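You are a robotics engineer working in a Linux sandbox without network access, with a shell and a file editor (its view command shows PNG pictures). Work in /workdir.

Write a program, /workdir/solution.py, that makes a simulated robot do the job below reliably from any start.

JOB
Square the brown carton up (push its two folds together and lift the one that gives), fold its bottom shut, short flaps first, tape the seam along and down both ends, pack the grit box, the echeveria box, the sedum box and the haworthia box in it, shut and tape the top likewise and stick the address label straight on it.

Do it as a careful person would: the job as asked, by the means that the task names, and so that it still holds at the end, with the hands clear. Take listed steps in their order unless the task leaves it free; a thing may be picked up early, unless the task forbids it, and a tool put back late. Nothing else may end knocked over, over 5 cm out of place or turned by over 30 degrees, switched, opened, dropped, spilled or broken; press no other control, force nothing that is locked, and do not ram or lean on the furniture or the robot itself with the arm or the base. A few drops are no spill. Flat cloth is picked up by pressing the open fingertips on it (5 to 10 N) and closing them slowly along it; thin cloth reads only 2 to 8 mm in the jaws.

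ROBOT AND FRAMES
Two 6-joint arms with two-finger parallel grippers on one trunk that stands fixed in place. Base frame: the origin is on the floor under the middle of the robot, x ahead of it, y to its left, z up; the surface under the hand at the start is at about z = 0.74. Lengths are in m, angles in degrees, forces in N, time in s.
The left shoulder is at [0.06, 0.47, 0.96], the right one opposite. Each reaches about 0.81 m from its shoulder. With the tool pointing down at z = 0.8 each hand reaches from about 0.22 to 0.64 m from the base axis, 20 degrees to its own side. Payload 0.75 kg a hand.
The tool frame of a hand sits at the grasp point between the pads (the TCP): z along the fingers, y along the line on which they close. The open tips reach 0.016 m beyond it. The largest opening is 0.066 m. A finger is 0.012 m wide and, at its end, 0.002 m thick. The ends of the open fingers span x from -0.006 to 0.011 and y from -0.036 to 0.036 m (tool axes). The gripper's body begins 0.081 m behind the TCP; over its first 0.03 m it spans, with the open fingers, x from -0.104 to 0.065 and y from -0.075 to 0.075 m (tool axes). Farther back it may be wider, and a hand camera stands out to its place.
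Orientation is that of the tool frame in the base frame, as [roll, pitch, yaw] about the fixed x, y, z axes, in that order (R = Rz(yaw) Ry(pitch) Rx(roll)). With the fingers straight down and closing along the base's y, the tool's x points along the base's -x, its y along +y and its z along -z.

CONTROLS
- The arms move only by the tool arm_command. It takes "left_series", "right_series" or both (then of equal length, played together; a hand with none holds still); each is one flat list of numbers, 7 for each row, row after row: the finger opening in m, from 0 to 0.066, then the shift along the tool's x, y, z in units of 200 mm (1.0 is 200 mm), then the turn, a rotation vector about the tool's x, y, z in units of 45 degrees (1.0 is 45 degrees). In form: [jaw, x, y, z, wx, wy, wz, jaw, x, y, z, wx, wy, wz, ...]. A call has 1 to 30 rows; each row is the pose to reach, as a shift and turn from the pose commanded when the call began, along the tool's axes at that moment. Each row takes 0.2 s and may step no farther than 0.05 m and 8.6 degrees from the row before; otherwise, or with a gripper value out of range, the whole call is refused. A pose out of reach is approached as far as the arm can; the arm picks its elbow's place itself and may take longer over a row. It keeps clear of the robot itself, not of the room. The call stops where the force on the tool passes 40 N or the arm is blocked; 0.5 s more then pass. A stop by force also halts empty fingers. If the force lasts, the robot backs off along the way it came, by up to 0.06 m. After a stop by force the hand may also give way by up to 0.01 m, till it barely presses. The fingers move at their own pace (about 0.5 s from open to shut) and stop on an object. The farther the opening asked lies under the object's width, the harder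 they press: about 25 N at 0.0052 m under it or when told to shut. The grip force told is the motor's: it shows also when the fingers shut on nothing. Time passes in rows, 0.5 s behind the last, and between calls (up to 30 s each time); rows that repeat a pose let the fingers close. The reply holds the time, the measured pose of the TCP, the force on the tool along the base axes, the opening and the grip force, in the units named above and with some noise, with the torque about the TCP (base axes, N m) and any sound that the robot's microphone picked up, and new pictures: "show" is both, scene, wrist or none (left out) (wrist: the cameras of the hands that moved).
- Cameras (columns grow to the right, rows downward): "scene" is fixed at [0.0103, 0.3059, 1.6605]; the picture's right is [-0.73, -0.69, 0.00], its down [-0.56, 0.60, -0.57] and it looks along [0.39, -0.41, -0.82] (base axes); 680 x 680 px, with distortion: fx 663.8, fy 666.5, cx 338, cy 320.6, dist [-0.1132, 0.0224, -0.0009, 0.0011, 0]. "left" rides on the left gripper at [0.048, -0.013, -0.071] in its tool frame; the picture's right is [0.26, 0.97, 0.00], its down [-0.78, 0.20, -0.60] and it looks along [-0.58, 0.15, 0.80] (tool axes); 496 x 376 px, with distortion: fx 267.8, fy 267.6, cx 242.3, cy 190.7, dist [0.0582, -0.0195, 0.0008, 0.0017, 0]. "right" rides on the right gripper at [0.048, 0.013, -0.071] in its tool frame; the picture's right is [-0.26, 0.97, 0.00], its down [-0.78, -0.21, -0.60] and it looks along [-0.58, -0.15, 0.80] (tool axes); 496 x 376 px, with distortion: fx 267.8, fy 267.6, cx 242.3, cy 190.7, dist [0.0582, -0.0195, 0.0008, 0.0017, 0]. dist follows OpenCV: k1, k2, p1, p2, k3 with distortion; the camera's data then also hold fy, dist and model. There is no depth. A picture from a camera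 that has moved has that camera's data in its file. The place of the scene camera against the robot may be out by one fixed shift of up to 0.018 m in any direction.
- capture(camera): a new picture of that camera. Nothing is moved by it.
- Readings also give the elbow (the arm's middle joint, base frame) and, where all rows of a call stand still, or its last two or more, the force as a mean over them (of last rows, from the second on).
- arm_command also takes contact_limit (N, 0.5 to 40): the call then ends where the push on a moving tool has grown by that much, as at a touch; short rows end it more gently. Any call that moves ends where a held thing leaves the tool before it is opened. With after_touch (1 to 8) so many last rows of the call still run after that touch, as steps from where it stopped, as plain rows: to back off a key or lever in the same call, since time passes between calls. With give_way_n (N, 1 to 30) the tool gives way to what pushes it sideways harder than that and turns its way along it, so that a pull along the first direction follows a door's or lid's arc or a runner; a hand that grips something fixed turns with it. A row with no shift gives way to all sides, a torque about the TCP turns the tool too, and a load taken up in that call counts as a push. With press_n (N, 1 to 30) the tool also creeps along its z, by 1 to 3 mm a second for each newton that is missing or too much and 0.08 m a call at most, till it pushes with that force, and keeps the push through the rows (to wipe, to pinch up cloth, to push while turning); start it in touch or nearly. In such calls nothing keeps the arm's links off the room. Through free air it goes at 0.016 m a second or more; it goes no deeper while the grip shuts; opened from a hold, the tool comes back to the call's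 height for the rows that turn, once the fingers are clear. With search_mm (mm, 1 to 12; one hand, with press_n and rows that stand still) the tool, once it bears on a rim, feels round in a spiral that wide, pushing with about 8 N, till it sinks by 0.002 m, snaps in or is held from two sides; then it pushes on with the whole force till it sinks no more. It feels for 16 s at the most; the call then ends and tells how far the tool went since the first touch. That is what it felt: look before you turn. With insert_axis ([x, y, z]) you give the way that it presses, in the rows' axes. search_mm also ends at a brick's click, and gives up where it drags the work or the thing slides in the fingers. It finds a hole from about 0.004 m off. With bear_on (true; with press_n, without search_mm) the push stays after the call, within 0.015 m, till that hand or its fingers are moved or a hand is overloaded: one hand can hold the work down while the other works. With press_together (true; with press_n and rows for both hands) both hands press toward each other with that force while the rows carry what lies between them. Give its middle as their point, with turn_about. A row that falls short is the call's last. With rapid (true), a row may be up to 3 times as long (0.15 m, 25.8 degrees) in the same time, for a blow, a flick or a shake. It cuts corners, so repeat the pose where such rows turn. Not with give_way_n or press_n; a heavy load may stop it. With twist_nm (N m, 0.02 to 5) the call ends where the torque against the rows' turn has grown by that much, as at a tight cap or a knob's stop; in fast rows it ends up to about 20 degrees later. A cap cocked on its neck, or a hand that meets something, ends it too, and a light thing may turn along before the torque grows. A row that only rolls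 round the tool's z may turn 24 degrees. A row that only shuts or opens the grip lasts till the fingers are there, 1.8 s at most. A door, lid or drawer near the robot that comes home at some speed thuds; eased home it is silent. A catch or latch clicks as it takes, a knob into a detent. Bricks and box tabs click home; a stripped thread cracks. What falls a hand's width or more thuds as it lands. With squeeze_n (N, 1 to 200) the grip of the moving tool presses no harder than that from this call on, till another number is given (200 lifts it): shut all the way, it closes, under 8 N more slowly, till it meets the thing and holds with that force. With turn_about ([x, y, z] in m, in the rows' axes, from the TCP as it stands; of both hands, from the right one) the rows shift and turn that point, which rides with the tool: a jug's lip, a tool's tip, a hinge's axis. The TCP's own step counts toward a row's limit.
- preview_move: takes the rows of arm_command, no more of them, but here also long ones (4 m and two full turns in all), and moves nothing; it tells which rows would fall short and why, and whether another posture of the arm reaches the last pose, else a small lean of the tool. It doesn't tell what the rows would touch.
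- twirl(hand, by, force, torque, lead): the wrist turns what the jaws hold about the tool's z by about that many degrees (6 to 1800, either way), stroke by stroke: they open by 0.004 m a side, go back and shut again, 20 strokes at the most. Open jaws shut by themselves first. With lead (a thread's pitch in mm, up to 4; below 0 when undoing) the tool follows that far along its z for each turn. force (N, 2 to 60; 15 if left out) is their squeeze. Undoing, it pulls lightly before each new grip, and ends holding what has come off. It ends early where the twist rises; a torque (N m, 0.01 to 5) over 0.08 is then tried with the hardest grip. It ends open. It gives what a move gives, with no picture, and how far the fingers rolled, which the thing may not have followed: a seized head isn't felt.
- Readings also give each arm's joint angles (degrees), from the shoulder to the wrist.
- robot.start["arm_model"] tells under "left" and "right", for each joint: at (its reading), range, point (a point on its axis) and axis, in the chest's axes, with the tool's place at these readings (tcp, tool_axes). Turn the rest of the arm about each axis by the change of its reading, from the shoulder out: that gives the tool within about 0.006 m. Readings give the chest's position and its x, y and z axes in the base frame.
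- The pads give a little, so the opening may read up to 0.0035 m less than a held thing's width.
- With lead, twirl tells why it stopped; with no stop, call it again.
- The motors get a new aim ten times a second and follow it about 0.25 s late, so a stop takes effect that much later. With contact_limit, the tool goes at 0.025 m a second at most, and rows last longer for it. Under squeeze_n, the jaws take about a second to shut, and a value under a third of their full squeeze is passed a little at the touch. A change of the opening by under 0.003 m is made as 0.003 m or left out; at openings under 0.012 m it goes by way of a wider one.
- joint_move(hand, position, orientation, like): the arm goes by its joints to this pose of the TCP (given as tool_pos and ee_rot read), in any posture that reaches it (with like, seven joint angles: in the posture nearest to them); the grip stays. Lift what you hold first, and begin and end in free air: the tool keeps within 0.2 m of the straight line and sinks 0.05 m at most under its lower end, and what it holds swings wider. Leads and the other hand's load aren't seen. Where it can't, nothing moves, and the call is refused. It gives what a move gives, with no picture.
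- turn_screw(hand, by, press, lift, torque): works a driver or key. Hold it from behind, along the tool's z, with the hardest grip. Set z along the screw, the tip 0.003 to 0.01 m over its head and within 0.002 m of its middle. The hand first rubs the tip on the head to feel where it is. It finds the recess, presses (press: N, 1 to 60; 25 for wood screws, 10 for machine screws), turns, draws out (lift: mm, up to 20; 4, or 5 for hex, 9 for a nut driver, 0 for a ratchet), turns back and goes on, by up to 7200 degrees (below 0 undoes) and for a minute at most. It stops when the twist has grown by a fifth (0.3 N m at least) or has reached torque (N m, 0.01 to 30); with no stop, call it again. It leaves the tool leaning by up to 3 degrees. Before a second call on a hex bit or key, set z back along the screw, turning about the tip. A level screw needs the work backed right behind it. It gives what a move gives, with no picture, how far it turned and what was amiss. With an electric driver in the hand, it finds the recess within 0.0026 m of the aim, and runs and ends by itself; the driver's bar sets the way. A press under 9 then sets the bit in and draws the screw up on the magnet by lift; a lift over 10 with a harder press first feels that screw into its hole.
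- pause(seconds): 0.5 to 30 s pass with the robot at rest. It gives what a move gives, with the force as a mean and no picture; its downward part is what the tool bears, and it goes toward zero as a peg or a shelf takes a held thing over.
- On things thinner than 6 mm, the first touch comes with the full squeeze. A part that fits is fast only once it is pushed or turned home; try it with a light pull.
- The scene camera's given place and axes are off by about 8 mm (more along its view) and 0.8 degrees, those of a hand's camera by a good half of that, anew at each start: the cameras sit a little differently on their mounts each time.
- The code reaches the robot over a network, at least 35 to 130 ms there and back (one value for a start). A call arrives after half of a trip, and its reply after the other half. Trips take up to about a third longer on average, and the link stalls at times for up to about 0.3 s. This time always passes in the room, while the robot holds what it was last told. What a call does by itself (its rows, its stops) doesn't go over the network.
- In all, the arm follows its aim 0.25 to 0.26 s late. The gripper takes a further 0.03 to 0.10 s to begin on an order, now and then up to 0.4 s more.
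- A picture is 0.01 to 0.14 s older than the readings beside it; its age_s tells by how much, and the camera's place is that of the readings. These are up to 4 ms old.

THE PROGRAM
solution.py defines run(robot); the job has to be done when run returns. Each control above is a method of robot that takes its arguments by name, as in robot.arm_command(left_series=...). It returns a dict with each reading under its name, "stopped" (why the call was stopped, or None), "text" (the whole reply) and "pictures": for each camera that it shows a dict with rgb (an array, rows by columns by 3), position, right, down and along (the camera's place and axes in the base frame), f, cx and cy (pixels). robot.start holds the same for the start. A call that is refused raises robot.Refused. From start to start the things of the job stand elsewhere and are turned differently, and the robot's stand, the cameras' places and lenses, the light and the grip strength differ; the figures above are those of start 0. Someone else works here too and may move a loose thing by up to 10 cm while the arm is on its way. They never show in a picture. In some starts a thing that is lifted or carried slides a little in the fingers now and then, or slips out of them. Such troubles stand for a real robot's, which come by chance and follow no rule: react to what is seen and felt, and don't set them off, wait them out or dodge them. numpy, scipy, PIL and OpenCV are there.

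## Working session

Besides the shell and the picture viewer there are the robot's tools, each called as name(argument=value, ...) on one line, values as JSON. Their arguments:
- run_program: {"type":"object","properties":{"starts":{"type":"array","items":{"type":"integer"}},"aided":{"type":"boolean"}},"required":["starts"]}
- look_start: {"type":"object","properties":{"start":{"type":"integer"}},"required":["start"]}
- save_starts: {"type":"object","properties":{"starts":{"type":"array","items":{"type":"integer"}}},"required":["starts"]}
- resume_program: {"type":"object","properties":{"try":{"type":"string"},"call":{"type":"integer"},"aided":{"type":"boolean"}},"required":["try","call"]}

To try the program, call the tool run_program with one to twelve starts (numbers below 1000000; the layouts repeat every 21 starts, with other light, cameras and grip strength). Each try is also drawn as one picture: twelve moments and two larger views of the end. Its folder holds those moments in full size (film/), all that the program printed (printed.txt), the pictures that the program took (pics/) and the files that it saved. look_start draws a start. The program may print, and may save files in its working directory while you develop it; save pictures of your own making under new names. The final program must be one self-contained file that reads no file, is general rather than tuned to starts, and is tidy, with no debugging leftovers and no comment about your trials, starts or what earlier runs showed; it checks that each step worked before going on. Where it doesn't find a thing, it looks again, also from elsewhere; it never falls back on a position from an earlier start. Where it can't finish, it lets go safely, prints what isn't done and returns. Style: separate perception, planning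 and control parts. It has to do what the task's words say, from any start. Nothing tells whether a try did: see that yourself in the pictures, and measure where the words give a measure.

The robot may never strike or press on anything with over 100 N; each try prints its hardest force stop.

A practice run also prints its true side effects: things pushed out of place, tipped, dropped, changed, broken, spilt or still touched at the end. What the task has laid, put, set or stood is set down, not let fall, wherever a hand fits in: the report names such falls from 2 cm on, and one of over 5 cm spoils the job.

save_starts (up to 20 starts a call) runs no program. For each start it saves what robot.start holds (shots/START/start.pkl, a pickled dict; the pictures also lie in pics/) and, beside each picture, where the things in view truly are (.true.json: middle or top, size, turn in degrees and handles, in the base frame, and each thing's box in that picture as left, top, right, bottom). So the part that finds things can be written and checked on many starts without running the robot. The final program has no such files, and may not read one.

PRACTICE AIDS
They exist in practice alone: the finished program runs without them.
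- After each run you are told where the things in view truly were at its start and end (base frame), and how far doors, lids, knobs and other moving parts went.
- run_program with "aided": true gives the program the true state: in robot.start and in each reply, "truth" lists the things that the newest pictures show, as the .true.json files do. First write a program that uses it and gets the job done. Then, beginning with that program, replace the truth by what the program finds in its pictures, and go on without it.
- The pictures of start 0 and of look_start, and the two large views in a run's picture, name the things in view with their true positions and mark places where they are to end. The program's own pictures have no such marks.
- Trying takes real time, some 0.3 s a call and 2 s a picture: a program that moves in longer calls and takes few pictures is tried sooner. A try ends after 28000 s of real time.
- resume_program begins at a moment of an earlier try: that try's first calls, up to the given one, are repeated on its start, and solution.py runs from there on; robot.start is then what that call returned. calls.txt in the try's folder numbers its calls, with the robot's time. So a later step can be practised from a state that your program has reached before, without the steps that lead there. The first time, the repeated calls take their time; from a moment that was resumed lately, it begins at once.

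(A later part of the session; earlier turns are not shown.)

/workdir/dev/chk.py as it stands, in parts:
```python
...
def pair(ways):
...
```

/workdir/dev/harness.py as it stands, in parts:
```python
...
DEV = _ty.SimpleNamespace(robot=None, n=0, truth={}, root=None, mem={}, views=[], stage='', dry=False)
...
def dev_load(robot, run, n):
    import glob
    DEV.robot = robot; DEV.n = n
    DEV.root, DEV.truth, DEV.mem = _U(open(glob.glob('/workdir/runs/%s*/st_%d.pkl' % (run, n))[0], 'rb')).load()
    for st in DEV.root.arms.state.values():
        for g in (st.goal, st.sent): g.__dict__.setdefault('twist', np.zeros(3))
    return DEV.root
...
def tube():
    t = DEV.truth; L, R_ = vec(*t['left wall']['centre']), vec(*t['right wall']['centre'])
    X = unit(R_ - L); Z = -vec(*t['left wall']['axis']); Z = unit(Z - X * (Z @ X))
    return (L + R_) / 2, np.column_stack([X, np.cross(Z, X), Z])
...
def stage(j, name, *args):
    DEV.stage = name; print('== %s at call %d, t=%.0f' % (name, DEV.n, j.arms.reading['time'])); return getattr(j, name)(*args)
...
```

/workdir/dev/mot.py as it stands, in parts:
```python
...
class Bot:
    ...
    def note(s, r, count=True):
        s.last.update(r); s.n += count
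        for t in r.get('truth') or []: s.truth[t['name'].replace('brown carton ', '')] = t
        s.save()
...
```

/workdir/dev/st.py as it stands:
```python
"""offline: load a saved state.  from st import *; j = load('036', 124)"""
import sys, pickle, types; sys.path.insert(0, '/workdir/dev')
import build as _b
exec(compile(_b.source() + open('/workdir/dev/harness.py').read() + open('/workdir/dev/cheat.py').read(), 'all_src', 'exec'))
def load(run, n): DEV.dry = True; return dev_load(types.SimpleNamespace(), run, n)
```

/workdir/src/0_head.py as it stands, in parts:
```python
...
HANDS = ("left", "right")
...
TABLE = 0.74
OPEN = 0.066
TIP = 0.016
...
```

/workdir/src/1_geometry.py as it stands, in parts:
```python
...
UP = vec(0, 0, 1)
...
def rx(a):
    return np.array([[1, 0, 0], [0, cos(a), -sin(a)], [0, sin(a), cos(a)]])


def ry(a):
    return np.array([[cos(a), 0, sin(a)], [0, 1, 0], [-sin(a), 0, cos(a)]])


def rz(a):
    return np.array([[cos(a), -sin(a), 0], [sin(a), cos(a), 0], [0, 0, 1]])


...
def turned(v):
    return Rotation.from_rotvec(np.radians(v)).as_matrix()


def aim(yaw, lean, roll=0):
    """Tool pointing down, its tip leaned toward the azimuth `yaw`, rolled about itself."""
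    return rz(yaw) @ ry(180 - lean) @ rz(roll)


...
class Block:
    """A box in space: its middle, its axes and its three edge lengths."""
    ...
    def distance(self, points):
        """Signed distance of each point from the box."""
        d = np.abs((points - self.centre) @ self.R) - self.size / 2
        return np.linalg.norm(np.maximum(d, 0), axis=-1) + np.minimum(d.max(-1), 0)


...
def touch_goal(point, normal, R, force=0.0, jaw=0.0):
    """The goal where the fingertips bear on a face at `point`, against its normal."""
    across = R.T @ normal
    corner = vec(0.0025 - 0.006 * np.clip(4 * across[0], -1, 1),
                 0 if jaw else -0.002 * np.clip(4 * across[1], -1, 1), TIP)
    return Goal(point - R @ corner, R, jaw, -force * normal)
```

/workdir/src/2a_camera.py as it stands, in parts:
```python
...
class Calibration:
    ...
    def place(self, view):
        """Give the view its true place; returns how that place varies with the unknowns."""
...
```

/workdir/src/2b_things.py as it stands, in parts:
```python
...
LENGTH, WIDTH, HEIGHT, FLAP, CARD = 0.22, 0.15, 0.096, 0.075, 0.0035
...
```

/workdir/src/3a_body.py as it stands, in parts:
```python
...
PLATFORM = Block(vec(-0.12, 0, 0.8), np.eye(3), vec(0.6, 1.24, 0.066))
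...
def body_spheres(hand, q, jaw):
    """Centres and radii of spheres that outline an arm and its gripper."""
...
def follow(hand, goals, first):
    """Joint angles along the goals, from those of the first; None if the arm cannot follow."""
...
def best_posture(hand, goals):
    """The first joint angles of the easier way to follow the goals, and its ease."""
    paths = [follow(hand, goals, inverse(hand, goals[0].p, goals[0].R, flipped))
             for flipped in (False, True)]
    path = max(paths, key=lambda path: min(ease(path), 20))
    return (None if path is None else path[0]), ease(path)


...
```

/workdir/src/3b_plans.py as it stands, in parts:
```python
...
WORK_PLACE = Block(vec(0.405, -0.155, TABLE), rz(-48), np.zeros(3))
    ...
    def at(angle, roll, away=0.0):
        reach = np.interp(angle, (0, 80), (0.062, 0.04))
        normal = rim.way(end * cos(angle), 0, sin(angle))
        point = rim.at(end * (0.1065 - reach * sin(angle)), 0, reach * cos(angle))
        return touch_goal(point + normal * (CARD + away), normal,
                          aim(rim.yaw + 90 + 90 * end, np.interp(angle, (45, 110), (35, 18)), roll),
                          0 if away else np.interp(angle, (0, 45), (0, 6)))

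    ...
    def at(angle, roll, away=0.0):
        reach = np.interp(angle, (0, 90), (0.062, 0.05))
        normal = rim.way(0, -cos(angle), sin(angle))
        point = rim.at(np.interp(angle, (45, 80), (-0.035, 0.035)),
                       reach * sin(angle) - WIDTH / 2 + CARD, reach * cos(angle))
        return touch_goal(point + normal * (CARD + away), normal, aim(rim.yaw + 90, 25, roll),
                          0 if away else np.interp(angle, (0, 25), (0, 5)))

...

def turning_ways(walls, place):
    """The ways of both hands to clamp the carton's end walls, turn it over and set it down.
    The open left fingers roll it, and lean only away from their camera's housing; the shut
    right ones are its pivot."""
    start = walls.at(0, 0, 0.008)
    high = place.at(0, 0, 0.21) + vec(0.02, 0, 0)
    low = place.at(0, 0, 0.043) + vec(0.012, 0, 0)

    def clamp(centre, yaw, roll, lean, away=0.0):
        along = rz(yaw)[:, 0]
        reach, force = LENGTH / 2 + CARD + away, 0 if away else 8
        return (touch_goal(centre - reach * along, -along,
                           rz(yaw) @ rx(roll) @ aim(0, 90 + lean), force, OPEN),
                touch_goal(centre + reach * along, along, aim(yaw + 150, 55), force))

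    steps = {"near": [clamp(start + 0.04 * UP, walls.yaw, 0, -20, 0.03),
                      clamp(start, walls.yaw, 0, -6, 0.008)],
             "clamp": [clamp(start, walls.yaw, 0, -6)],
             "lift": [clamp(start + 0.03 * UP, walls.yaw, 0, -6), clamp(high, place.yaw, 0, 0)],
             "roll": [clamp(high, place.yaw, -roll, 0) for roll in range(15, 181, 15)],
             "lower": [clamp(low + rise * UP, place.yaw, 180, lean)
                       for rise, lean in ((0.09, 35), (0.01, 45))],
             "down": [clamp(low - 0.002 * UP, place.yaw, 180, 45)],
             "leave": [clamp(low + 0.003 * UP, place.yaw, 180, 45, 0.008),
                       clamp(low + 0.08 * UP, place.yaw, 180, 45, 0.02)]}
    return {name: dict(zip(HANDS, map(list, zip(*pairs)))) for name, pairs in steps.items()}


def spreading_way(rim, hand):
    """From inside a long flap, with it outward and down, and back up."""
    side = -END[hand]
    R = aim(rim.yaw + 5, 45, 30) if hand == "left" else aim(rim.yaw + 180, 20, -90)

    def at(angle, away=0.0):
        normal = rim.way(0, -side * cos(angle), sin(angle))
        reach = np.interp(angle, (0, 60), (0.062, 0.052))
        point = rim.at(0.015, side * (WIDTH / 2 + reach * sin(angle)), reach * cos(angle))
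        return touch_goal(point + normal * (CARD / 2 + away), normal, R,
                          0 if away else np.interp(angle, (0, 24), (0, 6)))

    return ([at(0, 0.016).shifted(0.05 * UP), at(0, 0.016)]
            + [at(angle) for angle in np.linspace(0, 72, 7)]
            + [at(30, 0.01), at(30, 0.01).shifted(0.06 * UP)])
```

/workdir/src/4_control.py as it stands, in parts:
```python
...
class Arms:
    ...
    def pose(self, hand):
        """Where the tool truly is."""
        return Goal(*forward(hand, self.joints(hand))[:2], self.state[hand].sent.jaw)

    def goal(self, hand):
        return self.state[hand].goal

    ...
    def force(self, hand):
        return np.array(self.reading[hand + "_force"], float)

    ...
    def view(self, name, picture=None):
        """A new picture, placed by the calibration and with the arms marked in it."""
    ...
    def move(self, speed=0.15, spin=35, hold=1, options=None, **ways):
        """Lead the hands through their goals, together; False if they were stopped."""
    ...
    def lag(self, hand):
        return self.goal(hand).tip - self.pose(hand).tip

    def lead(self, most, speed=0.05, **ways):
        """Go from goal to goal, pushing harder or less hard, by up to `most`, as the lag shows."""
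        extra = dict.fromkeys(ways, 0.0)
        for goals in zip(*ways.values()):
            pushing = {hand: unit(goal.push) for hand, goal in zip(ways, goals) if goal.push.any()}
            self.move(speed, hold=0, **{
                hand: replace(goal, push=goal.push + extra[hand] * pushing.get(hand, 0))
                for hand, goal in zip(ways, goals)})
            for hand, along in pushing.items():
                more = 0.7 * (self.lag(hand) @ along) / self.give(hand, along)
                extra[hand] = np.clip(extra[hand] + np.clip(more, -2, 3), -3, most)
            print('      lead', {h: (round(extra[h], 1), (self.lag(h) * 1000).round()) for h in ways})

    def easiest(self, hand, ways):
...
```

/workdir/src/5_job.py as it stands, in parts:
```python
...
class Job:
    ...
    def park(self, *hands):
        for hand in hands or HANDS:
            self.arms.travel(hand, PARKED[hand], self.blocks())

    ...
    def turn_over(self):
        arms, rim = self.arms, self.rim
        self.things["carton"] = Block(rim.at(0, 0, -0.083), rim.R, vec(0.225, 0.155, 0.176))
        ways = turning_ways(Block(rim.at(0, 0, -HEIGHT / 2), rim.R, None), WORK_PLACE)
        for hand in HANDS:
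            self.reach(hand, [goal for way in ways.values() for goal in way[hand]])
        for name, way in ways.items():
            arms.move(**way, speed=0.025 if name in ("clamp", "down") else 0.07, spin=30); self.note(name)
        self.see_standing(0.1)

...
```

resume_program(try="043_start13", call=264, aided=true)

```text
start 13: the program ran to its end; ended at 482 s after 67 calls; force stops 0; side effects: none; picture: runs/046_start13/film.png
truly, at the start (base frame, m): brown carton middle [0.43, -0.155, 0.742], turned -90.0 degrees; grit box middle [0.615, -0.047, 0.756], turned 151.0 degrees; brown carton inside top [0.388, -0.155, 0.818], turned -90.0 degrees; echeveria box middle [0.28, 0.183, 0.76], turned 100.0 degrees; sedum box middle [0.469, 0.041, 0.76], turned 115.0 degrees; haworthia box middle [0.427, 0.211, 0.76], turned -160.0 degrees; address label middle [0.578, 0.07, 0.815], turned -90.0 degrees; brown carton left bottom flap middle [0.348, -0.12, 0.748], turned to 0.0 degrees (shut 90.0, open 0.0); brown carton front bottom flap middle [0.344, -0.155, 0.742], turned to 0.0 degrees (shut 90.0, open 0.0); brown carton left wall middle [0.43, -0.12, 0.748], turned to 2.0 degrees (shut 90.0, open 0.0); brown carton left top flap middle [0.512, -0.12, 0.748], turned to 0.0 degrees (shut 90.0, open 0.0); brown carton back bottom flap middle [0.344, -0.305, 0.751], turned to 0.0 degrees (shut 90.0, open 0.0); brown carton front top flap middle [0.516, -0.155, 0.742], turned to 0.0 degrees (shut 90.0, open 0.0); brown carton back wall middle [0.43, -0.305, 0.751], turned to 178.0 degrees (shut 90.0, open 0.0); brown carton right bottom flap middle [0.347, -0.34, 0.744], turned to -0.0 degrees (shut 90.0, open 0.0); brown carton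 right wall middle [0.43, -0.34, 0.744], turned to 2.0 degrees (shut 90.0, open 0.0)
truly, at the end (base frame, m): brown carton middle [0.463, -0.079, 0.79], turned -47.0 degrees; grit box middle [0.615, -0.047, 0.756], turned 151.0 degrees; brown carton inside top [0.407, -0.132, 0.748], turned -47.0 degrees; echeveria box middle [0.28, 0.183, 0.76], turned 100.0 degrees; sedum box middle [0.482, 0.076, 0.76], turned 124.0 degrees; haworthia box middle [0.427, 0.211, 0.76], turned -160.0 degrees; address label middle [0.578, 0.07, 0.815], turned -90.0 degrees; red tape gun middle [0.474, -0.555, 0.769], turned 9.0 degrees; brown carton back top flap middle [0.328, -0.196, 0.868], turned to -39.5 degrees (shut 90.0, open 0.0); brown carton right top flap middle [0.48, -0.211, 0.872], turned to 0.7 degrees (shut 90.0, open 0.0); brown carton right wall middle [0.48, -0.211, 0.79], turned to 92.4 degrees (shut 90.0, open 0.0); brown carton back wall middle [0.346, -0.179, 0.79], turned to 87.6 degrees (shut 90.0, open 0.0)
truly, parts that move: brown carton left bottom flap turns from 90 (shut) to 0 (open) degrees: 0 at the start, 0 to 135.7 on the way, 89.9 at the end; brown carton front bottom flap turns from 90 (shut) to 0 (open) degrees: 0 at the start, 0 to 90.3 on the way, 90.2 at the end; brown carton left wall turns from 90 (shut) to 0 (open) degrees: 2 at the start, 2 to 135 on the way, 92.4 at the end; brown carton left top flap turns from 90 (shut) to 0 (open) degrees: 0 at the start, 0 to 111.4 on the way, 64.8 at the end; brown carton back bottom flap turns from 90 (shut) to 0 (open) degrees: 0 at the start, -0.7 to 90.3 on the way, 90.2 at the end; brown carton front top flap turns from 90 (shut) to 0 (open) degrees: 0 at the start, -79.8 to 2.6 on the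 way, -45.1 at the end; brown carton back wall turns from 90 (shut) to 0 (open) degrees: 178 at the start, 45 to 178 on the way, 87.6 at the end; brown carton right bottom flap turns from 90 (shut) to 0 (open) degrees: -0 at the start, -0 to 133.7 on the way, 89.9 at the end
1] F[-2  3  3] R e[ 2 -1  2] F[0 0 2] [ 0.415 -0.158  0.864] yaw -47 Z[-0.  0. -1.] btf=1? ftf=0? ltf=4 lw=92 rtf=0
276 clamp L e[1 0 4] F[-9 13  5] R e[ 1 -1 -4] F[13 -7 -2] [ 0.41  -0.16   0.864] yaw -48 Z[-0.  0. -1.] btf=1? ftf=0? ltf=4 lw=92 rtf=0
278 lift L e[ 0 -2 -2] F[-4  1 -4] R e[ 0 -2 -5] F[ 5 -7 -5] [ 0.423 -0.158  0.941] yaw -50 Z[ 0.01 -0.01 -1.  ] btf=1 ftf=0? ltf=4 lw=92 rtf=0?
281 roll L e[1 2 2] F[-7  9  2] R e[ 0  0 -2] F[ 6 -6 -3] [ 0.433 -0.146  0.951] yaw -45 Z[ 0.03 -0.03  1.  ] btf=1? ftf=0? ltf=4 lw=92 rtf=0
283 lower L e[ 13 -15  54] F[-11  20  28] R e[-2  4  2] F[ 1 -6  2] [ 0.42  -0.144  0.79 ] yaw -45 Z[-0.  0.  1.] btf=0 ftf=0 ltf=84 lw=92 rtf=1
285 down L e[ 16 -18  54] F[-4  6 24] R e[-3  5  2] F[ 0 -6  2] [ 0.416 -0.145  0.79 ] yaw -47 Z[-0.  0.  1.] btf=0 ftf=0 ltf=111 lw=92 rtf=1
287 leave L e[ 2  0 -2] F[ 1 -5 -3] R e[-1  1 -1] F[ 0  0 -3] [ 0.403 -0.132  0.79 ] yaw -48 Z[-0.  0.  1.] btf=0 ftf=0 ltf=65 lw=92 rtf=1
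300 standing L e[-1  0  1] F[-3  4 -1] R e[-1 -1 -2] F[1 0 2] [ 0.403 -0.132  0.79 ] yaw -48 Z[-0.  0.  1.] btf=0 ftf=0 ltf=65 lw=92 rtf=1
== spread_flaps at call 300, t=441
310 inside L e[ 0 -1  6] F[ 1 -2  1] R e[0 0 2] F[2 0 2] [ 0.403 -0.132  0.79 ] yaw -48 Z[-0.  0.  1.] btf=0 ftf=0 ltf=65 lw=92 rtf=1
      lead {'left': (0.0, array([3., 3., 3.])), 'right': (0.0, array([ 1., -3.,  0.]))}
      lead {'left': (np.float64(0.7), array([5., 4., 1.])), 'right': (np.float64(0.2), array([ 1., -2.,  0.]))}
      lead {'left': (np.float64(0.5), array([-1., -1.,  1.])), 'right': (np.float64(-0.2), array([ 3., -1., -1.]))}
      lead {'left': (np.float64(0.8), array([ 1.,  1., -2.])), 'right': (np.float64(0.5), array([-0., -2., -1.]))}
      lead {'left': (np.float64(1.5), array([ 0.,  1., -5.])), 'right': (np.float64(1.0), array([-1., -0., -1.]))}
      lead {'left': (np.float64(1.4), array([3., 1., 2.])), 'right': (np.float64(0.9), array([ 1.,  1., -1.]))}
      lead {'left': (np.float64(0.7), array([ 1., -1.,  4.])), 'right': (np.float64(1.0), array([ 2.,  1., -1.]))}
318 out L e[ 0  1 -4] F[ 0 -3  7] R e[-2 -1  1] F[-1  0  9] [ 0.403 -0.13   0.79 ] yaw -48 Z[-0.  0.  1.] btf=-69 ftf=-77 ltf=65 lw=92 rtf=1
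321 free L e[ 0  0 -5] F[ 1  0 -3] R e[ 1 -1 -1] F[ 0  0 -3] [ 0.404 -0.129  0.79 ] yaw -47 Z[-0.  0.  1.] btf=-40 ftf=-45 ltf=65 lw=92 rtf=1
331 parked L e[-1 -1  0] F[2 0 2] R e[ 1  0 -3] F[-4  0 -2] [ 0.404 -0.129  0.79 ] yaw -47 Z[-0.  0.  1.] btf=-40 ftf=-45? ltf=65? lw=92? rtf=1
end at call 331 real 89 s
```

```bash
cd /workdir; head -12 runs/046_start13/printed.txt; ls runs/046_start13/pics; python3 dev/crop.py 046 3 1.3 130 200 500 560 1 2 3 4 5 6 7 8 9
```

```text
== turn_over at call 264, t=395
274 near L e[ 0 -1  1] F[-2  3  3] R e[ 2 -1  2] F[0 0 2] [ 0.415 -0.158  0.864] yaw -47 Z[-0.  0. -1.] btf=1? ftf=0? ltf=4 lw=92 rtf=0
276 clamp L e[1 0 4] F[-9 13  5] R e[ 1 -1 -4] F[13 -7 -2] [ 0.41  -0.16   0.864] yaw -48 Z[-0.  0. -1.] btf=1? ftf=0? ltf=4 lw=92 rtf=0
278 lift L e[ 0 -2 -2] F[-4  1 -4] R e[ 0 -2 -5] F[ 5 -7 -5] [ 0.423 -0.158  0.941] yaw -50 Z[ 0.01 -0.01 -1.  ] btf=1 ftf=0? ltf=4 lw=92 rtf=0?
281 roll L e[1 2 2] F[-7  9  2] R e[ 0  0 -2] F[ 6 -6 -3] [ 0.433 -0.146  0.951] yaw -45 Z[ 0.03 -0.03  1.  ] btf=1? ftf=0? ltf=4 lw=92 rtf=0
283 lower L e[ 13 -15  54] F[-11  20  28] R e[-2  4  2] F[ 1 -6  2] [ 0.42  -0.144  0.79 ] yaw -45 Z[-0.  0.  1.] btf=0 ftf=0 ltf=84 lw=92 rtf=1
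285 down L e[ 16 -18  54] F[-4  6 24] R e[-3  5  2] F[ 0 -6  2] [ 0.416 -0.145  0.79 ] yaw -47 Z[-0.  0.  1.] btf=0 ftf=0 ltf=111 lw=92 rtf=1
287 leave L e[ 2  0 -2] F[ 1 -5 -3] R e[-1  1 -1] F[ 0  0 -3] [ 0.403 -0.132  0.79 ] yaw -48 Z[-0.  0.  1.] btf=0 ftf=0 ltf=65 lw=92 rtf=1
300 standing L e[-1  0  1] F[-3  4 -1] R e[-1 -1 -2] F[1 0 2] [ 0.403 -0.132  0.79 ] yaw -48 Z[-0.  0.  1.] btf=0 ftf=0 ltf=65 lw=92 rtf=1
== spread_flaps at call 300, t=441
310 inside L e[ 0 -1  6] F[ 1 -2  1] R e[0 0 2] F[2 0 2] [ 0.403 -0.132  0.79 ] yaw -48 Z[-0.  0.  1.] btf=0 ftf=0 ltf=65 lw=92 rtf=1
      lead {'left': (0.0, array([3., 3., 3.])), 'right': (0.0, array([ 1., -3.,  0.]))}
305_scene.json
305_scene.png
315_scene.json
315_scene.png
317_scene.json
317_scene.png
319_scene.json
319_scene.png
322_scene.json
322_scene.png
324_scene.json
324_scene.png
326_scene.json
326_scene.png
328_scene.json
328_scene.png
332_right.json
332_right.png
340_left.json
340_left.png
341_scene.json
341_scene.png
351_scene.json
351_scene.png
359_scene.json
359_scene.png
362_scene.json
362_scene.png
372_scene.json
372_scene.png
```

View /workdir/tmp/m.png

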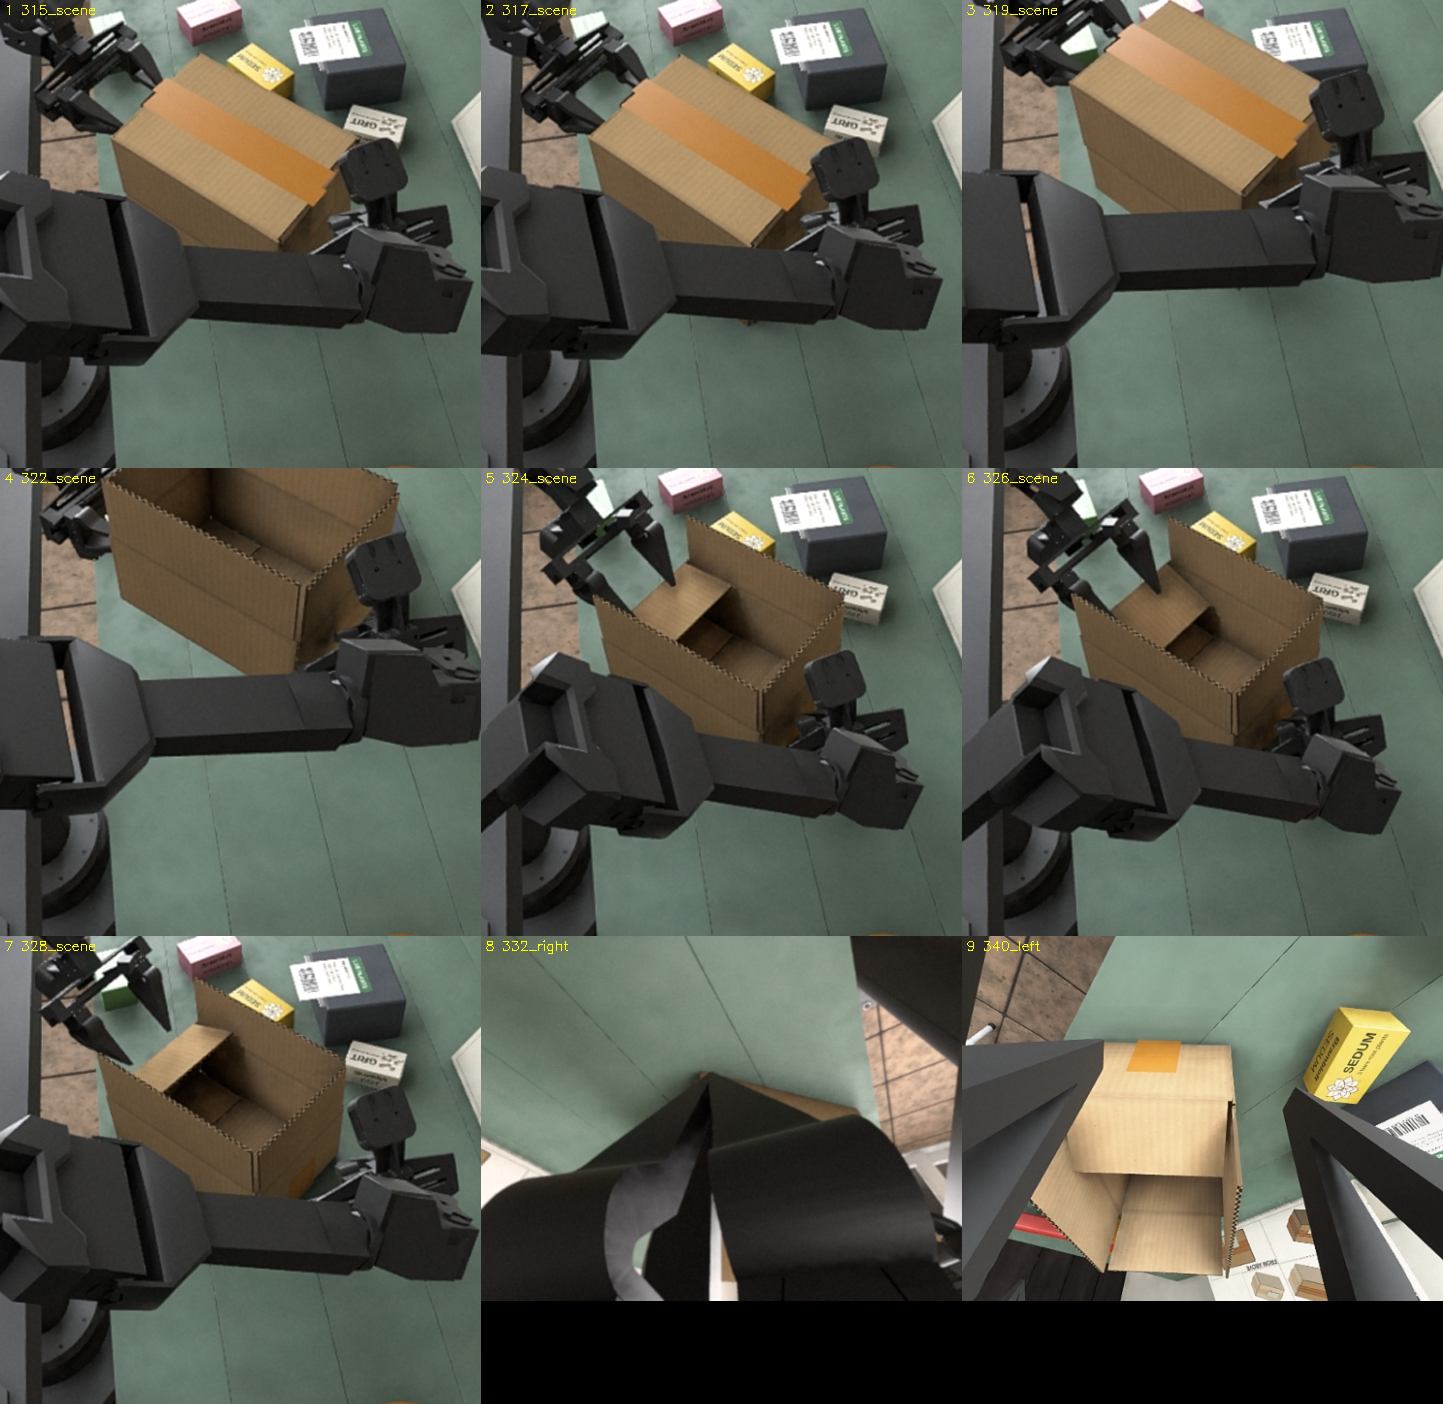

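```bash
cd /workdir; cat runs/044*/printed.txt | cut -c1-230; cat runs/045*/printed.txt | cut -c1-260; grep -n "" runs/046_start13/calls.txt | sed -n 278,288p | cut -c1-300; grep -A8 "turn_over" runs/042*/printed.txt runs/043*/printed.txt | cut -c1-220
```

```text
286 paused [array([-112.,    0.,    6.]), array([118.,  -8.,   6.])] [ 0.421 -0.145  0.911] [-0.04 -0.05  1.  ] [array([-7.,  6., -3.]), array([ 6., -7.,  1.])] 0.0659 btf=1 ftf=0 ltf=4 lw=92 rtf=0
288 down [array([-113.,    0.,    6.]), array([117.,  -8.,   6.])] [ 0.42  -0.147  0.894] [-0.02 -0.06  1.  ] [array([-7., 10.,  1.]), array([ 5., -7.,  0.])] 0.0659 btf=1 ftf=0 ltf=4 lw=92 rtf=0
290 down [array([-112.,   -1.,    5.]), array([118.,  -8.,   6.])] [ 0.42  -0.146  0.872] [-0.03 -0.07  1.  ] [array([-8., 10.,  3.]), array([ 7., -6.,  1.])] 0.0659 btf=1 ftf=0 ltf=4 lw=92 rtf=0
292 lean 15 [array([-113.,   -0.,    5.]), array([117.,  -7.,   5.])] [ 0.42  -0.146  0.868] [-0.05 -0.05  1.  ] [array([-6.,  7., -3.]), array([ 7., -7.,  1.])] 0.0659 btf=1 ftf=0 ltf=4 lw=92 rtf=0
294 lean 18 [array([-103.,  -13.,   90.]), array([114., -24.,  84.])] [ 0.428 -0.13   0.79 ] [-0.  0.  1.] [array([-3.,  3., -2.]), array([ 4., -2.,  1.])] 0.0659 btf=0 ftf=0 ltf=13 lw=92 rtf=10
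end at call 294 real 18 s
295 lean 15.2 [array([-112.4,   -0.5,    5.6]), array([117.8,  -7.6,   6.3])] [ 0.42  -0.146  0.868] [-0.05 -0.04  1.  ] [array([-7.,  9., -3.]), array([ 7., -8.,  0.])] [  69.6   35.5  106.8 -147.4   40.2  160.1] true lean 15.7
298 lean 15.7 [array([-112.6,    0.2,    3.9]), array([118. ,  -7.6,   5.5])] [ 0.42  -0.146  0.868] [-0.05 -0.05  1.  ] [array([-6.,  6., -5.]), array([ 6., -7.,  0.])] [  69.6   35.5  106.8 -147.    40.1  159.5] true lean 15.9
301 lean 16.2 [array([-112.7,   -0.4,    5.8]), array([117.7,  -7.5,   5.5])] [ 0.42  -0.146  0.868] [-0.05 -0.05  1.  ] [array([-7.,  6., -4.]), array([ 6., -6.,  1.])] [  69.5   35.   106.7 -146.6   39.   159. ] true lean 16.5
304 lean 16.7 [array([-112.8,   -1.4,    5.8]), array([117.4,  -8. ,   5. ])] [ 0.42  -0.146  0.868] [-0.04 -0.05  1.  ] [array([-7.,  7., -4.]), array([ 6., -7.,  0.])] [  69.5   34.8  106.6 -146.4   38.2  158.8] true lean 17.0
307 lean 17.2 [array([-101.6,   13.5,   89.3]), array([110.7,   2.1,  83.6])] [ 0.409 -0.147  0.79 ] [-0.  0.  1.] [array([-3.,  4., -4.]), array([ 4., -2.,  1.])] [  69.    34.3  106.  -144.9   37.2  157.4] true lean 17.2
end at call 307 real 13 s
278:278 412.1 s capture
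279:279 416.6 s arm_command
280:280 420.7 s arm_command
281:281 420.8 s capture
282:282 424.0 s arm_command
283:283 424.1 s capture
284:284 425.5 s arm_command
285:285 425.6 s capture
286:286 427.8 s arm_command
287:287 427.8 s capture
288:288 429.2 s joint_move
runs/042_start13/printed.txt:== turn_over at call 258, t=391
runs/042_start13/printed.txt-269 near L e[-1  0  1] F[-2  5  1] R e[ 0 -1 -2] F[ 7  0 -3] [ 0.415 -0.158  0.864] yaw -47 Z[-0.  0. -1.] btf=-2? ftf=0 ltf=4? lw=92 rtf=0
runs/042_start13/printed.txt-271 clamp L e[-1  1 -1] F[-10  14   2] R e[ 1 -1 -1] F[13 -7 -2] [ 0.416 -0.154  0.864] yaw -48 Z[-0.  0. -1.] btf=-2? ftf=0 ltf=4? lw=92 rtf=0
runs/042_start13/printed.txt-273 lift L e[2 1 2] F[-5  5  3] R e[ 1 -4 -4] F[ 5 -7 -3] [ 0.428 -0.143  0.944] yaw -50 Z[ 0.    0.01 -1.  ] btf=-2? ftf=0 ltf=4? lw=92 rtf=0?
runs/042_start13/printed.txt-276 roll L e[-3 -1 -7] F[-5  1 -5] R e[ 1 -2 -1] F[ 6 -7 -3] [ 0.426 -0.144  0.937] yaw -45 Z[-0.01 -0.01  1.  ] btf=0 ftf=0 ltf=4 lw=92 rtf=0
runs/042_start13/printed.txt-278 lower L e[  2 -10  33] F[-13  20  21] R e[ 8 -8  5] F[ 6 -9  4] [ 0.42  -0.153  0.79 ] yaw -46 Z[-0.  0.  1.] btf=0 ftf=0? ltf=6 lw=92 rtf=1
runs/042_start13/printed.txt-280 down L e[  5 -14  43] F[-17  23  28] R e[ 11 -12   6] F[  5 -11   5] [ 0.422 -0.158  0.79 ] yaw -45 Z[-0.  0.  1.] btf=0 ftf=0? ltf=6 lw=92 rtf=1
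runs/042_start13/printed.txt-282 leave L e[ 2  1 -3] F[ 2 -5 -4] R e[-1  1 -3] F[ 0  1 -4] [ 0.414 -0.149  0.79 ] yaw -46 Z[-0.  0.  1.] btf=0 ftf=0 ltf=6 lw=92 rtf=1
runs/042_start13/printed.txt-291 standing L e[-1  0 -1] F[-2  0 -3] R e[ 0 -1  0] F[ 0 -1  2] [ 0.414 -0.149  0.79 ] yaw -46 Z[-0.  0.  1.] btf=0 ftf=0 ltf=6 lw=92 rtf=1
--
runs/043_start13/printed.txt:== turn_over at call 264, t=395
runs/043_start13/printed.txt-275 near L e[0 0 3] F[-2  6  1] R e[ 0  0 -2] F[ 6  1 -2] [ 0.415 -0.158  0.864] yaw -47 Z[-0.  0. -1.] btf=-2? ftf=0 ltf=4? lw=92 rtf=0
runs/043_start13/printed.txt-277 clamp L e[0 2 0] F[-9 14  1] R e[ 1 -2 -2] F[13 -7 -2] [ 0.414 -0.156  0.864] yaw -48 Z[-0.  0. -1.] btf=-2? ftf=0 ltf=4? lw=92 rtf=0
runs/043_start13/printed.txt-279 lift L e[0 0 3] F[-5  4  1] R e[ 1 -4 -5] F[ 5 -7 -4] [ 0.426 -0.145  0.944] yaw -50 Z[ 0.03  0.05 -1.  ] btf=-2? ftf=0 ltf=4? lw=92 rtf=0
runs/043_start13/printed.txt-282 roll L e[-2 -1 -6] F[-5  3 -4] R e[ 1 -3 -1] F[ 8 -7 -4] [ 0.428 -0.143  0.936] yaw -45 Z[-0.05 -0.05  1.  ] btf=1 ftf=0 ltf=4 lw=92 rtf=0
runs/043_start13/printed.txt-284 lower L e[-3  1 -4] F[-8  8 -4] R e[2 0 0] F[ 7 -7  1] [ 0.421 -0.144  0.91 ] yaw -45 Z[-0.05 -0.04  1.  ] btf=1 ftf=0 ltf=4 lw=92 rtf=0
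runs/043_start13/printed.txt-     tips [array([-113.,   -0.,    6.]), array([118.,  -8.,   5.])]
runs/043_start13/printed.txt-286 lower L e[3 0 4] F[-1  2 -3] R e[-8 12  1] F[ 4 -2  2] [ 0.411 -0.14   0.79 ] yaw -45 Z[-0.  0.  1.] btf=0 ftf=0 ltf=11 lw=92 rtf=10
runs/043_start13/printed.txt-     tips [array([-101.,    1.,  104.]), array([108.,  -9., 100.])]
```

```bash
cd /workdir; cat > tmp/e.py <<'E'
def trial(robot):
    j = dev_load(robot, '046', 281); a = j.arms
    def show(tag):
        a.view('scene')
        if DEV.dry: return False
        t = [((a.pose(h).tip - tube()[0]) @ tube()[1] * 1000).round(1) for h in HANDS]
        print(DEV.n, tag, t, tube()[0].round(3), tube()[1][:, 2].round(2), [a.force(h).round() for h in HANDS], 'true lean %.1f' % math.degrees(math.asin(-a.pose('left').R[2, 2]))); return abs(t[0][2]) > 40
    for k in range(2):
        a.move(**{h: replace(a.goal(h), p=a.goal(h).p - 0.025 * UP) for h in HANDS}, speed=0.07)
        if show('down'): return
    for k in range(11):
        g = a.goal('left'); R = turned(WORK_PLACE.R[:, 1] * 4) @ g.R
        a.move(left=replace(g, R=R, p=g.tip - R[:, 2] * TIP), right=a.goal('right'))
        if show('lean %.1f' % math.degrees(math.asin(-R[2, 2]))): return
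E
./go 3
```

```text
end at call 307 real 0 s
dry run ok, calls up to 307
```

resume_program(try="046_start13", call=281, aided=true)

```text
start 13: the program ran to its end; ended at 435 s after 26 calls; force stops 0; side effects: plant carton right is still touched; plant carton left is still touched; picture: runs/047_start13/film.png
truly, at the start (base frame, m): brown carton middle [0.43, -0.155, 0.742], turned -90.0 degrees; grit box middle [0.615, -0.047, 0.756], turned 151.0 degrees; brown carton inside top [0.388, -0.155, 0.818], turned -90.0 degrees; echeveria box middle [0.28, 0.183, 0.76], turned 100.0 degrees; sedum box middle [0.469, 0.041, 0.76], turned 115.0 degrees; haworthia box middle [0.427, 0.211, 0.76], turned -160.0 degrees; address label middle [0.578, 0.07, 0.815], turned -90.0 degrees; brown carton left bottom flap middle [0.348, -0.12, 0.748], turned to 0.0 degrees (shut 90.0, open 0.0); brown carton front bottom flap middle [0.344, -0.155, 0.742], turned to 0.0 degrees (shut 90.0, open 0.0); brown carton left wall middle [0.43, -0.12, 0.748], turned to 2.0 degrees (shut 90.0, open 0.0); brown carton left top flap middle [0.512, -0.12, 0.748], turned to 0.0 degrees (shut 90.0, open 0.0); brown carton back bottom flap middle [0.344, -0.305, 0.751], turned to 0.0 degrees (shut 90.0, open 0.0); brown carton front top flap middle [0.516, -0.155, 0.742], turned to 0.0 degrees (shut 90.0, open 0.0); brown carton back wall middle [0.43, -0.305, 0.751], turned to 178.0 degrees (shut 90.0, open 0.0); brown carton right bottom flap middle [0.347, -0.34, 0.744], turned to -0.0 degrees (shut 90.0, open 0.0); brown carton right wall middle [0.43, -0.34, 0.744], turned to 2.0 degrees (shut 90.0, open 0.0)
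truly, at the end (base frame, m): grit box middle [0.615, -0.047, 0.756], turned 151.0 degrees; brown carton inside top [0.408, -0.177, 0.923], turned -50.0 degrees; echeveria box middle [0.28, 0.183, 0.76], turned 100.0 degrees; sedum box middle [0.482, 0.076, 0.76], turned 124.0 degrees; haworthia box middle [0.427, 0.211, 0.76], turned -160.0 degrees; address label middle [0.578, 0.07, 0.815], turned -90.0 degrees; brown carton right wall middle [0.494, -0.247, 0.886], turned to 92.3 degrees (shut 90.0, open 0.0); brown carton left wall middle [0.349, -0.076, 0.886], turned to 92.3 degrees (shut 90.0, open 0.0); brown carton right bottom flap middle [0.452, -0.232, 0.924], turned to 89.9 degrees (shut 90.0, open 0.0); brown carton left bottom flap middle [0.359, -0.118, 0.926], turned to 89.9 degrees (shut 90.0, open 0.0); brown carton right top flap middle [0.523, -0.221, 0.813], turned to 0.1 degrees (shut 90.0, open 0.0); brown carton back bottom flap middle [0.428, -0.152, 0.946], turned to 90.2 degrees (shut 90.0, open 0.0); brown carton front bottom flap middle [0.38, -0.201, 0.91], turned to 90.2 degrees (shut 90.0, open 0.0); brown carton back wall middle [0.471, -0.115, 0.922], turned to 87.7 degrees (shut 90.0, open 0.0); brown carton back top flap middle [0.502, -0.089, 0.846], turned to 0.6 degrees (shut 90.0, open 0.0); carton leaflet middle [0.824, -0.25, 0.873], turned -90.0 degrees
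truly, parts that move: brown carton left bottom flap turns from 90 (shut) to 0 (open) degrees: 0 at the start, 0 to 90 on the way, 89.9 at the end; brown carton front bottom flap turns from 90 (shut) to 0 (open) degrees: 0 at the start, 0 to 90.3 on the way, 90.2 at the end; brown carton left wall turns from 90 (shut) to 0 (open) degrees: 2 at the start, 2 to 92.3 on the way, 92.3 at the end; brown carton left top flap turns from 90 (shut) to 0 (open) degrees: 0 at the start, 0 to 4 on the way, 4 at the end; brown carton back bottom flap turns from 90 (shut) to 0 (open) degrees: 0 at the start, 0 to 90.3 on the way, 90.2 at the end; brown carton front top flap turns from 90 (shut) to 0 (open) degrees: 0 at the start, 0 to 0.1 on the way, 0.1 at the end; brown carton back wall turns from 90 (shut) to 0 (open) degrees: 178 at the start, 87.7 to 178 on the way, 87.7 at the end; brown carton right bottom flap turns from 90 (shut) to 0 (open) degrees: -0 at the start, -0 to 90 on the way, 89.9 at the end
283 down [array([-112.4,   -4.2,   -6.1]), array([117.5, -17.5,   0.2])] [ 0.433 -0.145  0.926] [ 0.02 -0.02  1.  ] [array([-7.,  9.,  3.]), array([ 4., -7.,  2.])] true lean 0.3
285 down [array([-112.3,   -3.7,   -6. ]), array([117.5, -16.6,  -0.4])] [ 0.432 -0.146  0.902] [ 0.02 -0.03  1.  ] [array([-8., 10.,  4.]), array([ 7., -7.,  1.])] true lean 0.1
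287 lean 4.0 [array([-112.8,   -3.7,   -5.4]), array([116.7, -16.6,  -0.8])] [ 0.433 -0.147  0.9  ] [ 0.01 -0.01  1.  ] [array([-4.,  6., -4.]), array([ 7., -7.,  2.])] true lean 4.1
289 lean 8.0 [array([-113.4,   -4.1,   -5.7]), array([117.5, -16.9,  -0.7])] [ 0.433 -0.147  0.9  ] [ 0.   -0.01  1.  ] [array([-6.,  5., -3.]), array([ 6., -7.,  2.])] true lean 8.0
291 lean 12.0 [array([-114.2,   -4.4,   -5.7]), array([117.2, -17.3,  -0.1])] [ 0.433 -0.147  0.898] [-0.   -0.01  1.  ] [array([-7.,  8., -4.]), array([ 6., -7.,  0.])] true lean 12.4
293 lean 16.0 [array([-114.5,   -3.7,   -5.5]), array([117.4, -17.1,  -0.3])] [ 0.432 -0.148  0.898] [-0.   -0.01  1.  ] [array([-6.,  8., -3.]), array([ 6., -8.,  1.])] true lean 16.2
295 lean 20.0 [array([-115.8,   -6.4,   -5.3]), array([117.6, -13.1,  -3.3])] [ 0.424 -0.158  0.884] [ 0.61  0.53 -0.59] [array([-7.,  7., -4.]), array([ 5., -8.,  1.])] true lean 20.6
297 lean 24.0 [array([-116.1,   -3.4,   -6.7]), array([117.5, -14.2,  -3.4])] [ 0.42  -0.16   0.886] [ 0.31  0.24 -0.92] [array([-7.,  8., -4.]), array([ 6., -7.,  1.])] true lean 24.4
299 lean 28.0 [array([-116.6,   -3.8,   -7.3]), array([117.4, -13.8,  -2.7])] [ 0.42  -0.16   0.886] [ 0.31  0.24 -0.92] [array([-8.,  7., -3.]), array([ 6., -7.,  0.])] true lean 28.6
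301 lean 32.0 [array([-117. ,   -3. ,   -6.4]), array([117.4, -14.2,  -3.6])] [ 0.42  -0.16   0.886] [ 0.31  0.25 -0.92] [array([-8.,  8., -3.]), array([ 7., -7.,  0.])] true lean 32.6
303 lean 36.0 [array([-117.9,   -3.4,   -6.3]), array([116.8, -14. ,  -3.5])] [ 0.421 -0.162  0.886] [ 0.32  0.26 -0.91] [array([-8.,  7., -2.]), array([ 6., -8.,  0.])] true lean 36.6
305 lean 40.0 [array([-117.9,   -3.8,   -7.8]), array([117.4, -13.3,  -3.3])] [ 0.421 -0.162  0.886] [ 0.32  0.26 -0.91] [array([-8.,  9., -3.]), array([ 7., -8.,  0.])] true lean 40.2
307 lean 44.0 [array([-118.9,   -4.9,   -9.3]), array([117. , -13.3,  -3.7])] [ 0.422 -0.162  0.886] [ 0.36  0.31 -0.88] [array([-8., 12., -1.]), array([ 6., -7.,  1.])] true lean 44.2
end at call 307 real 36 s
```

```bash
cd /workdir; python3 - <<'E'
p='src/3b_plans.py'; s=open(p).read()
a=s.index('def turning_ways'); b=s.index('def spreading_way')
s=s[:a]+'''def turning_ways(rim, place):
    """The ways of both hands to clamp the carton's end walls, turn it over and set it down.
    The open left fingers roll it and the shut right ones are its pivot. The left ones hold
    only while they are nearly square to the wall, so it lands where the wrist has room."""
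    start, home = rim.at(0, 0, -0.065), place.at(0, 0, 0.065)
    high, low = place.at(0.03, 0, 0.19), place.at(0.07, 0, 0.065)

    def clamp(centre, yaw, roll, lean, away=0.0):
        along = rz(yaw)[:, 0]
        reach, force = LENGTH / 2 + CARD + away, 0 if away else 8
        return (touch_goal(centre - reach * along, -along,
                           rz(yaw) @ ry(lean) @ rx(roll) @ aim(0, 90), force, OPEN),
                touch_goal(centre + reach * along, along, aim(yaw + 150, 55), force))

    steps = {"near": [clamp(start + 0.04 * UP, rim.yaw, -180, 25, 0.03),
                      clamp(start + 0.004 * UP, rim.yaw, -180, 11, 0.008)],
             "clamp": [clamp(start, rim.yaw, -180, 11)],
             "lift": [clamp(start + 0.03 * UP, rim.yaw, -180, 6), clamp(high, place.yaw, -180, 0)],
             "roll": [clamp(high, place.yaw, roll, 0) for roll in range(-165, 1, 15)],
             "lower": [clamp(low + rise * UP, place.yaw, 0, lean)
                       for rise, lean in ((0.06, 6), (0.012, 11))],
             "down": [clamp(low - 0.002 * UP, place.yaw, 0, 11)],
             "slide": [clamp(centre - 0.002 * UP, place.yaw, 0, 35) for centre in (low, home)],
             "leave": [clamp(home, place.yaw, 0, 35, 0.008),
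                       clamp(home + 0.06 * UP, place.yaw, 0, 40, 0.025)]}
    return {name: dict(zip(HANDS, map(list, zip(*pairs)))) for name, pairs in steps.items()}


'''+s[b:]
open(p,'w').write(s)
p='src/5_job.py'; s=open(p).read()
s=s.replace("turning_ways(Block(rim.at(0, 0, -HEIGHT / 2), rim.R, None), WORK_PLACE)","turning_ways(rim, WORK_PLACE)")
open(p,'w').write(s)
p='src/4_control.py'; s=open(p).read()
s=s.replace("""            print('      lead', {h: (round(extra[h], 1), (self.lag(h) * 1000).round()) for h in ways})\n""","")
open(p,'w').write(s)
E
cat > tmp/c.py <<'E'
from chk import *
j=load('043',264)
W=turning_ways(j.rim,WORK_PLACE)
print(pair({h:[g for w in W.values() for g in w[h]] for h in HANDS}))
for n,w in W.items(): print(n,pair(w) if len(w['left'])>1 else '')
E
./py tmp/c.py
cat > tmp/e.py <<'E'
def trial(robot):
    j = dev_load(robot, '043', 264); DEV.mem['which'] = 'top'
    stage(j, 'turn_over'); stage(j, 'spread_flaps')
    j.park(); j.note('parked')
E
./go 3
```

```text
{'left': 'ease 7 room -3', 'right': 'ease 15 room 53', 'apart': 229}
near {'left': 'ease 22 room -3', 'right': 'ease 25 room 100', 'apart': 244}
clamp 
lift {'left': 'ease 18 room 20', 'right': 'ease 28 room 126', 'apart': 229}
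roll {'left': 'ease 23 room 55', 'right': 'ease 33 room 131', 'apart': 229}
lower {'left': 'ease 11 room 19', 'right': 'ease 17 room 67', 'apart': 229}
down 
slide {'left': 'ease 10 room 34', 'right': 'ease 15 room 53', 'apart': 229}
leave {'left': 'ease 11 room 29', 'right': 'ease 21 room 55', 'apart': 245}
   MOCK: arms 20 mm apart after call 309
end at call 331 real 1 s
dry run ok, calls up to 331
```

```bash
cd /workdir; cat > tmp/c.py <<'E'
from chk import *
j=load('043',264)
W=turning_ways(j.rim,WORK_PLACE)
way=[g for w in W.values() for g in w['left']]
q0,e=best_posture('left',way); P=follow('left',way,q0)
for q in P[:8]:
    S,r=body_spheres('left',q,OPEN); d=PLATFORM.distance(S)-r; i=d.argmin(); print(q.round(), 'plat',(d[i]*1000).round(),i,len(S),S[i], 'table',((S[:,2]-r-TABLE).min()*1000).round())
print(j.rim.centre,j.rim.yaw)
E
./py tmp/c.py
```

```text
[ 73.  29. 109.  51. -31. 145.] plat -3.0 87 113 [0.1754 0.06   0.8297] table 90.0
[ 73.  35. 108.  39. -41. 157.] plat 2.0 90 113 [0.1818 0.0532 0.8343] table 51.0
[ 72.  43. 106.  33. -51. 163.] plat 3.0 61 113 [ 0.1829 -0.0208  0.8337] table 14.0
[ 72.  44. 104.  33. -51. 163.] plat 8.0 101 113 [0.1881 0.0786 0.8803] table 10.0
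[ 72.  43. 104.  32. -52. 163.] plat 11.0 61 113 [ 0.1891 -0.0273  0.8398] table 19.0
[ 72.  42. 105.  32. -54. 163.] plat 20.0 61 113 [ 0.1899 -0.0282  0.8499] table 28.0
[ 71.  40. 103.  30. -54. 163.] plat 34.0 90 113 [0.2137 0.0218 0.8278] table 49.0
[ 70.  39. 101.  28. -53. 162.] plat 47.0 90 113 [0.225  0.012  0.8475] table 69.0
[ 0.4125 -0.159   0.911 ] -46.63657704161673
```

```bash
cd /workdir; python3 - <<'E'
p='src/3b_plans.py'; s=open(p).read()
a=s.index('    steps = {"near"'); b=s.index('             "roll"')
s=s[:a]+'''    steps = {"near": [clamp(start + 0.04 * UP, rim.yaw, -180, 45, 0.025),
                      clamp(start, rim.yaw, -180, 40, 0.008)],
             "clamp": [clamp(start, rim.yaw, -180, 40)],
             "lift": [clamp(aside, place.yaw, -180, 30), clamp(aside, place.yaw, -180, 11),
                      clamp(high, place.yaw, -180, 0)],
'''+s[b:]
s=s.replace("""    high, low = place.at(0.03, 0, 0.19), place.at(0.07, 0, 0.065)
""","""    aside, high, low = (place.at(0.065, 0, z) for z in (start[2] - TABLE, 0.19, 0.065))
""")
s=s.replace("so it lands where the wrist has room","so it is first slid to where the wrist has room")
open(p,'w').write(s)
E
cat > tmp/c.py <<'E'
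from chk import *
j=load('043',264)
W=turning_ways(j.rim,WORK_PLACE)
print(pair({h:[g for w in W.values() for g in w[h]] for h in HANDS}))
for n,w in W.items(): print(n,pair(w) if len(w['left'])>1 else '')
E
./py tmp/c.py; ./go 2
```

```text
{'left': 'ease 9 room 7', 'right': 'ease 15 room 53', 'apart': 229}
near {'left': 'ease 12 room 7', 'right': 'ease 24 room 96', 'apart': 245}
clamp 
lift {'left': 'ease 12 room 10', 'right': 'ease 21 room 96', 'apart': 229}
roll {'left': 'ease 22 room 66', 'right': 'ease 29 room 128', 'apart': 229}
lower {'left': 'ease 12 room 15', 'right': 'ease 17 room 67', 'apart': 229}
down 
slide {'left': 'ease 10 room 34', 'right': 'ease 15 room 53', 'apart': 229}
leave {'left': 'ease 11 room 29', 'right': 'ease 21 room 55', 'apart': 245}
end at call 331 real 1 s
dry run ok, calls up to 331
```

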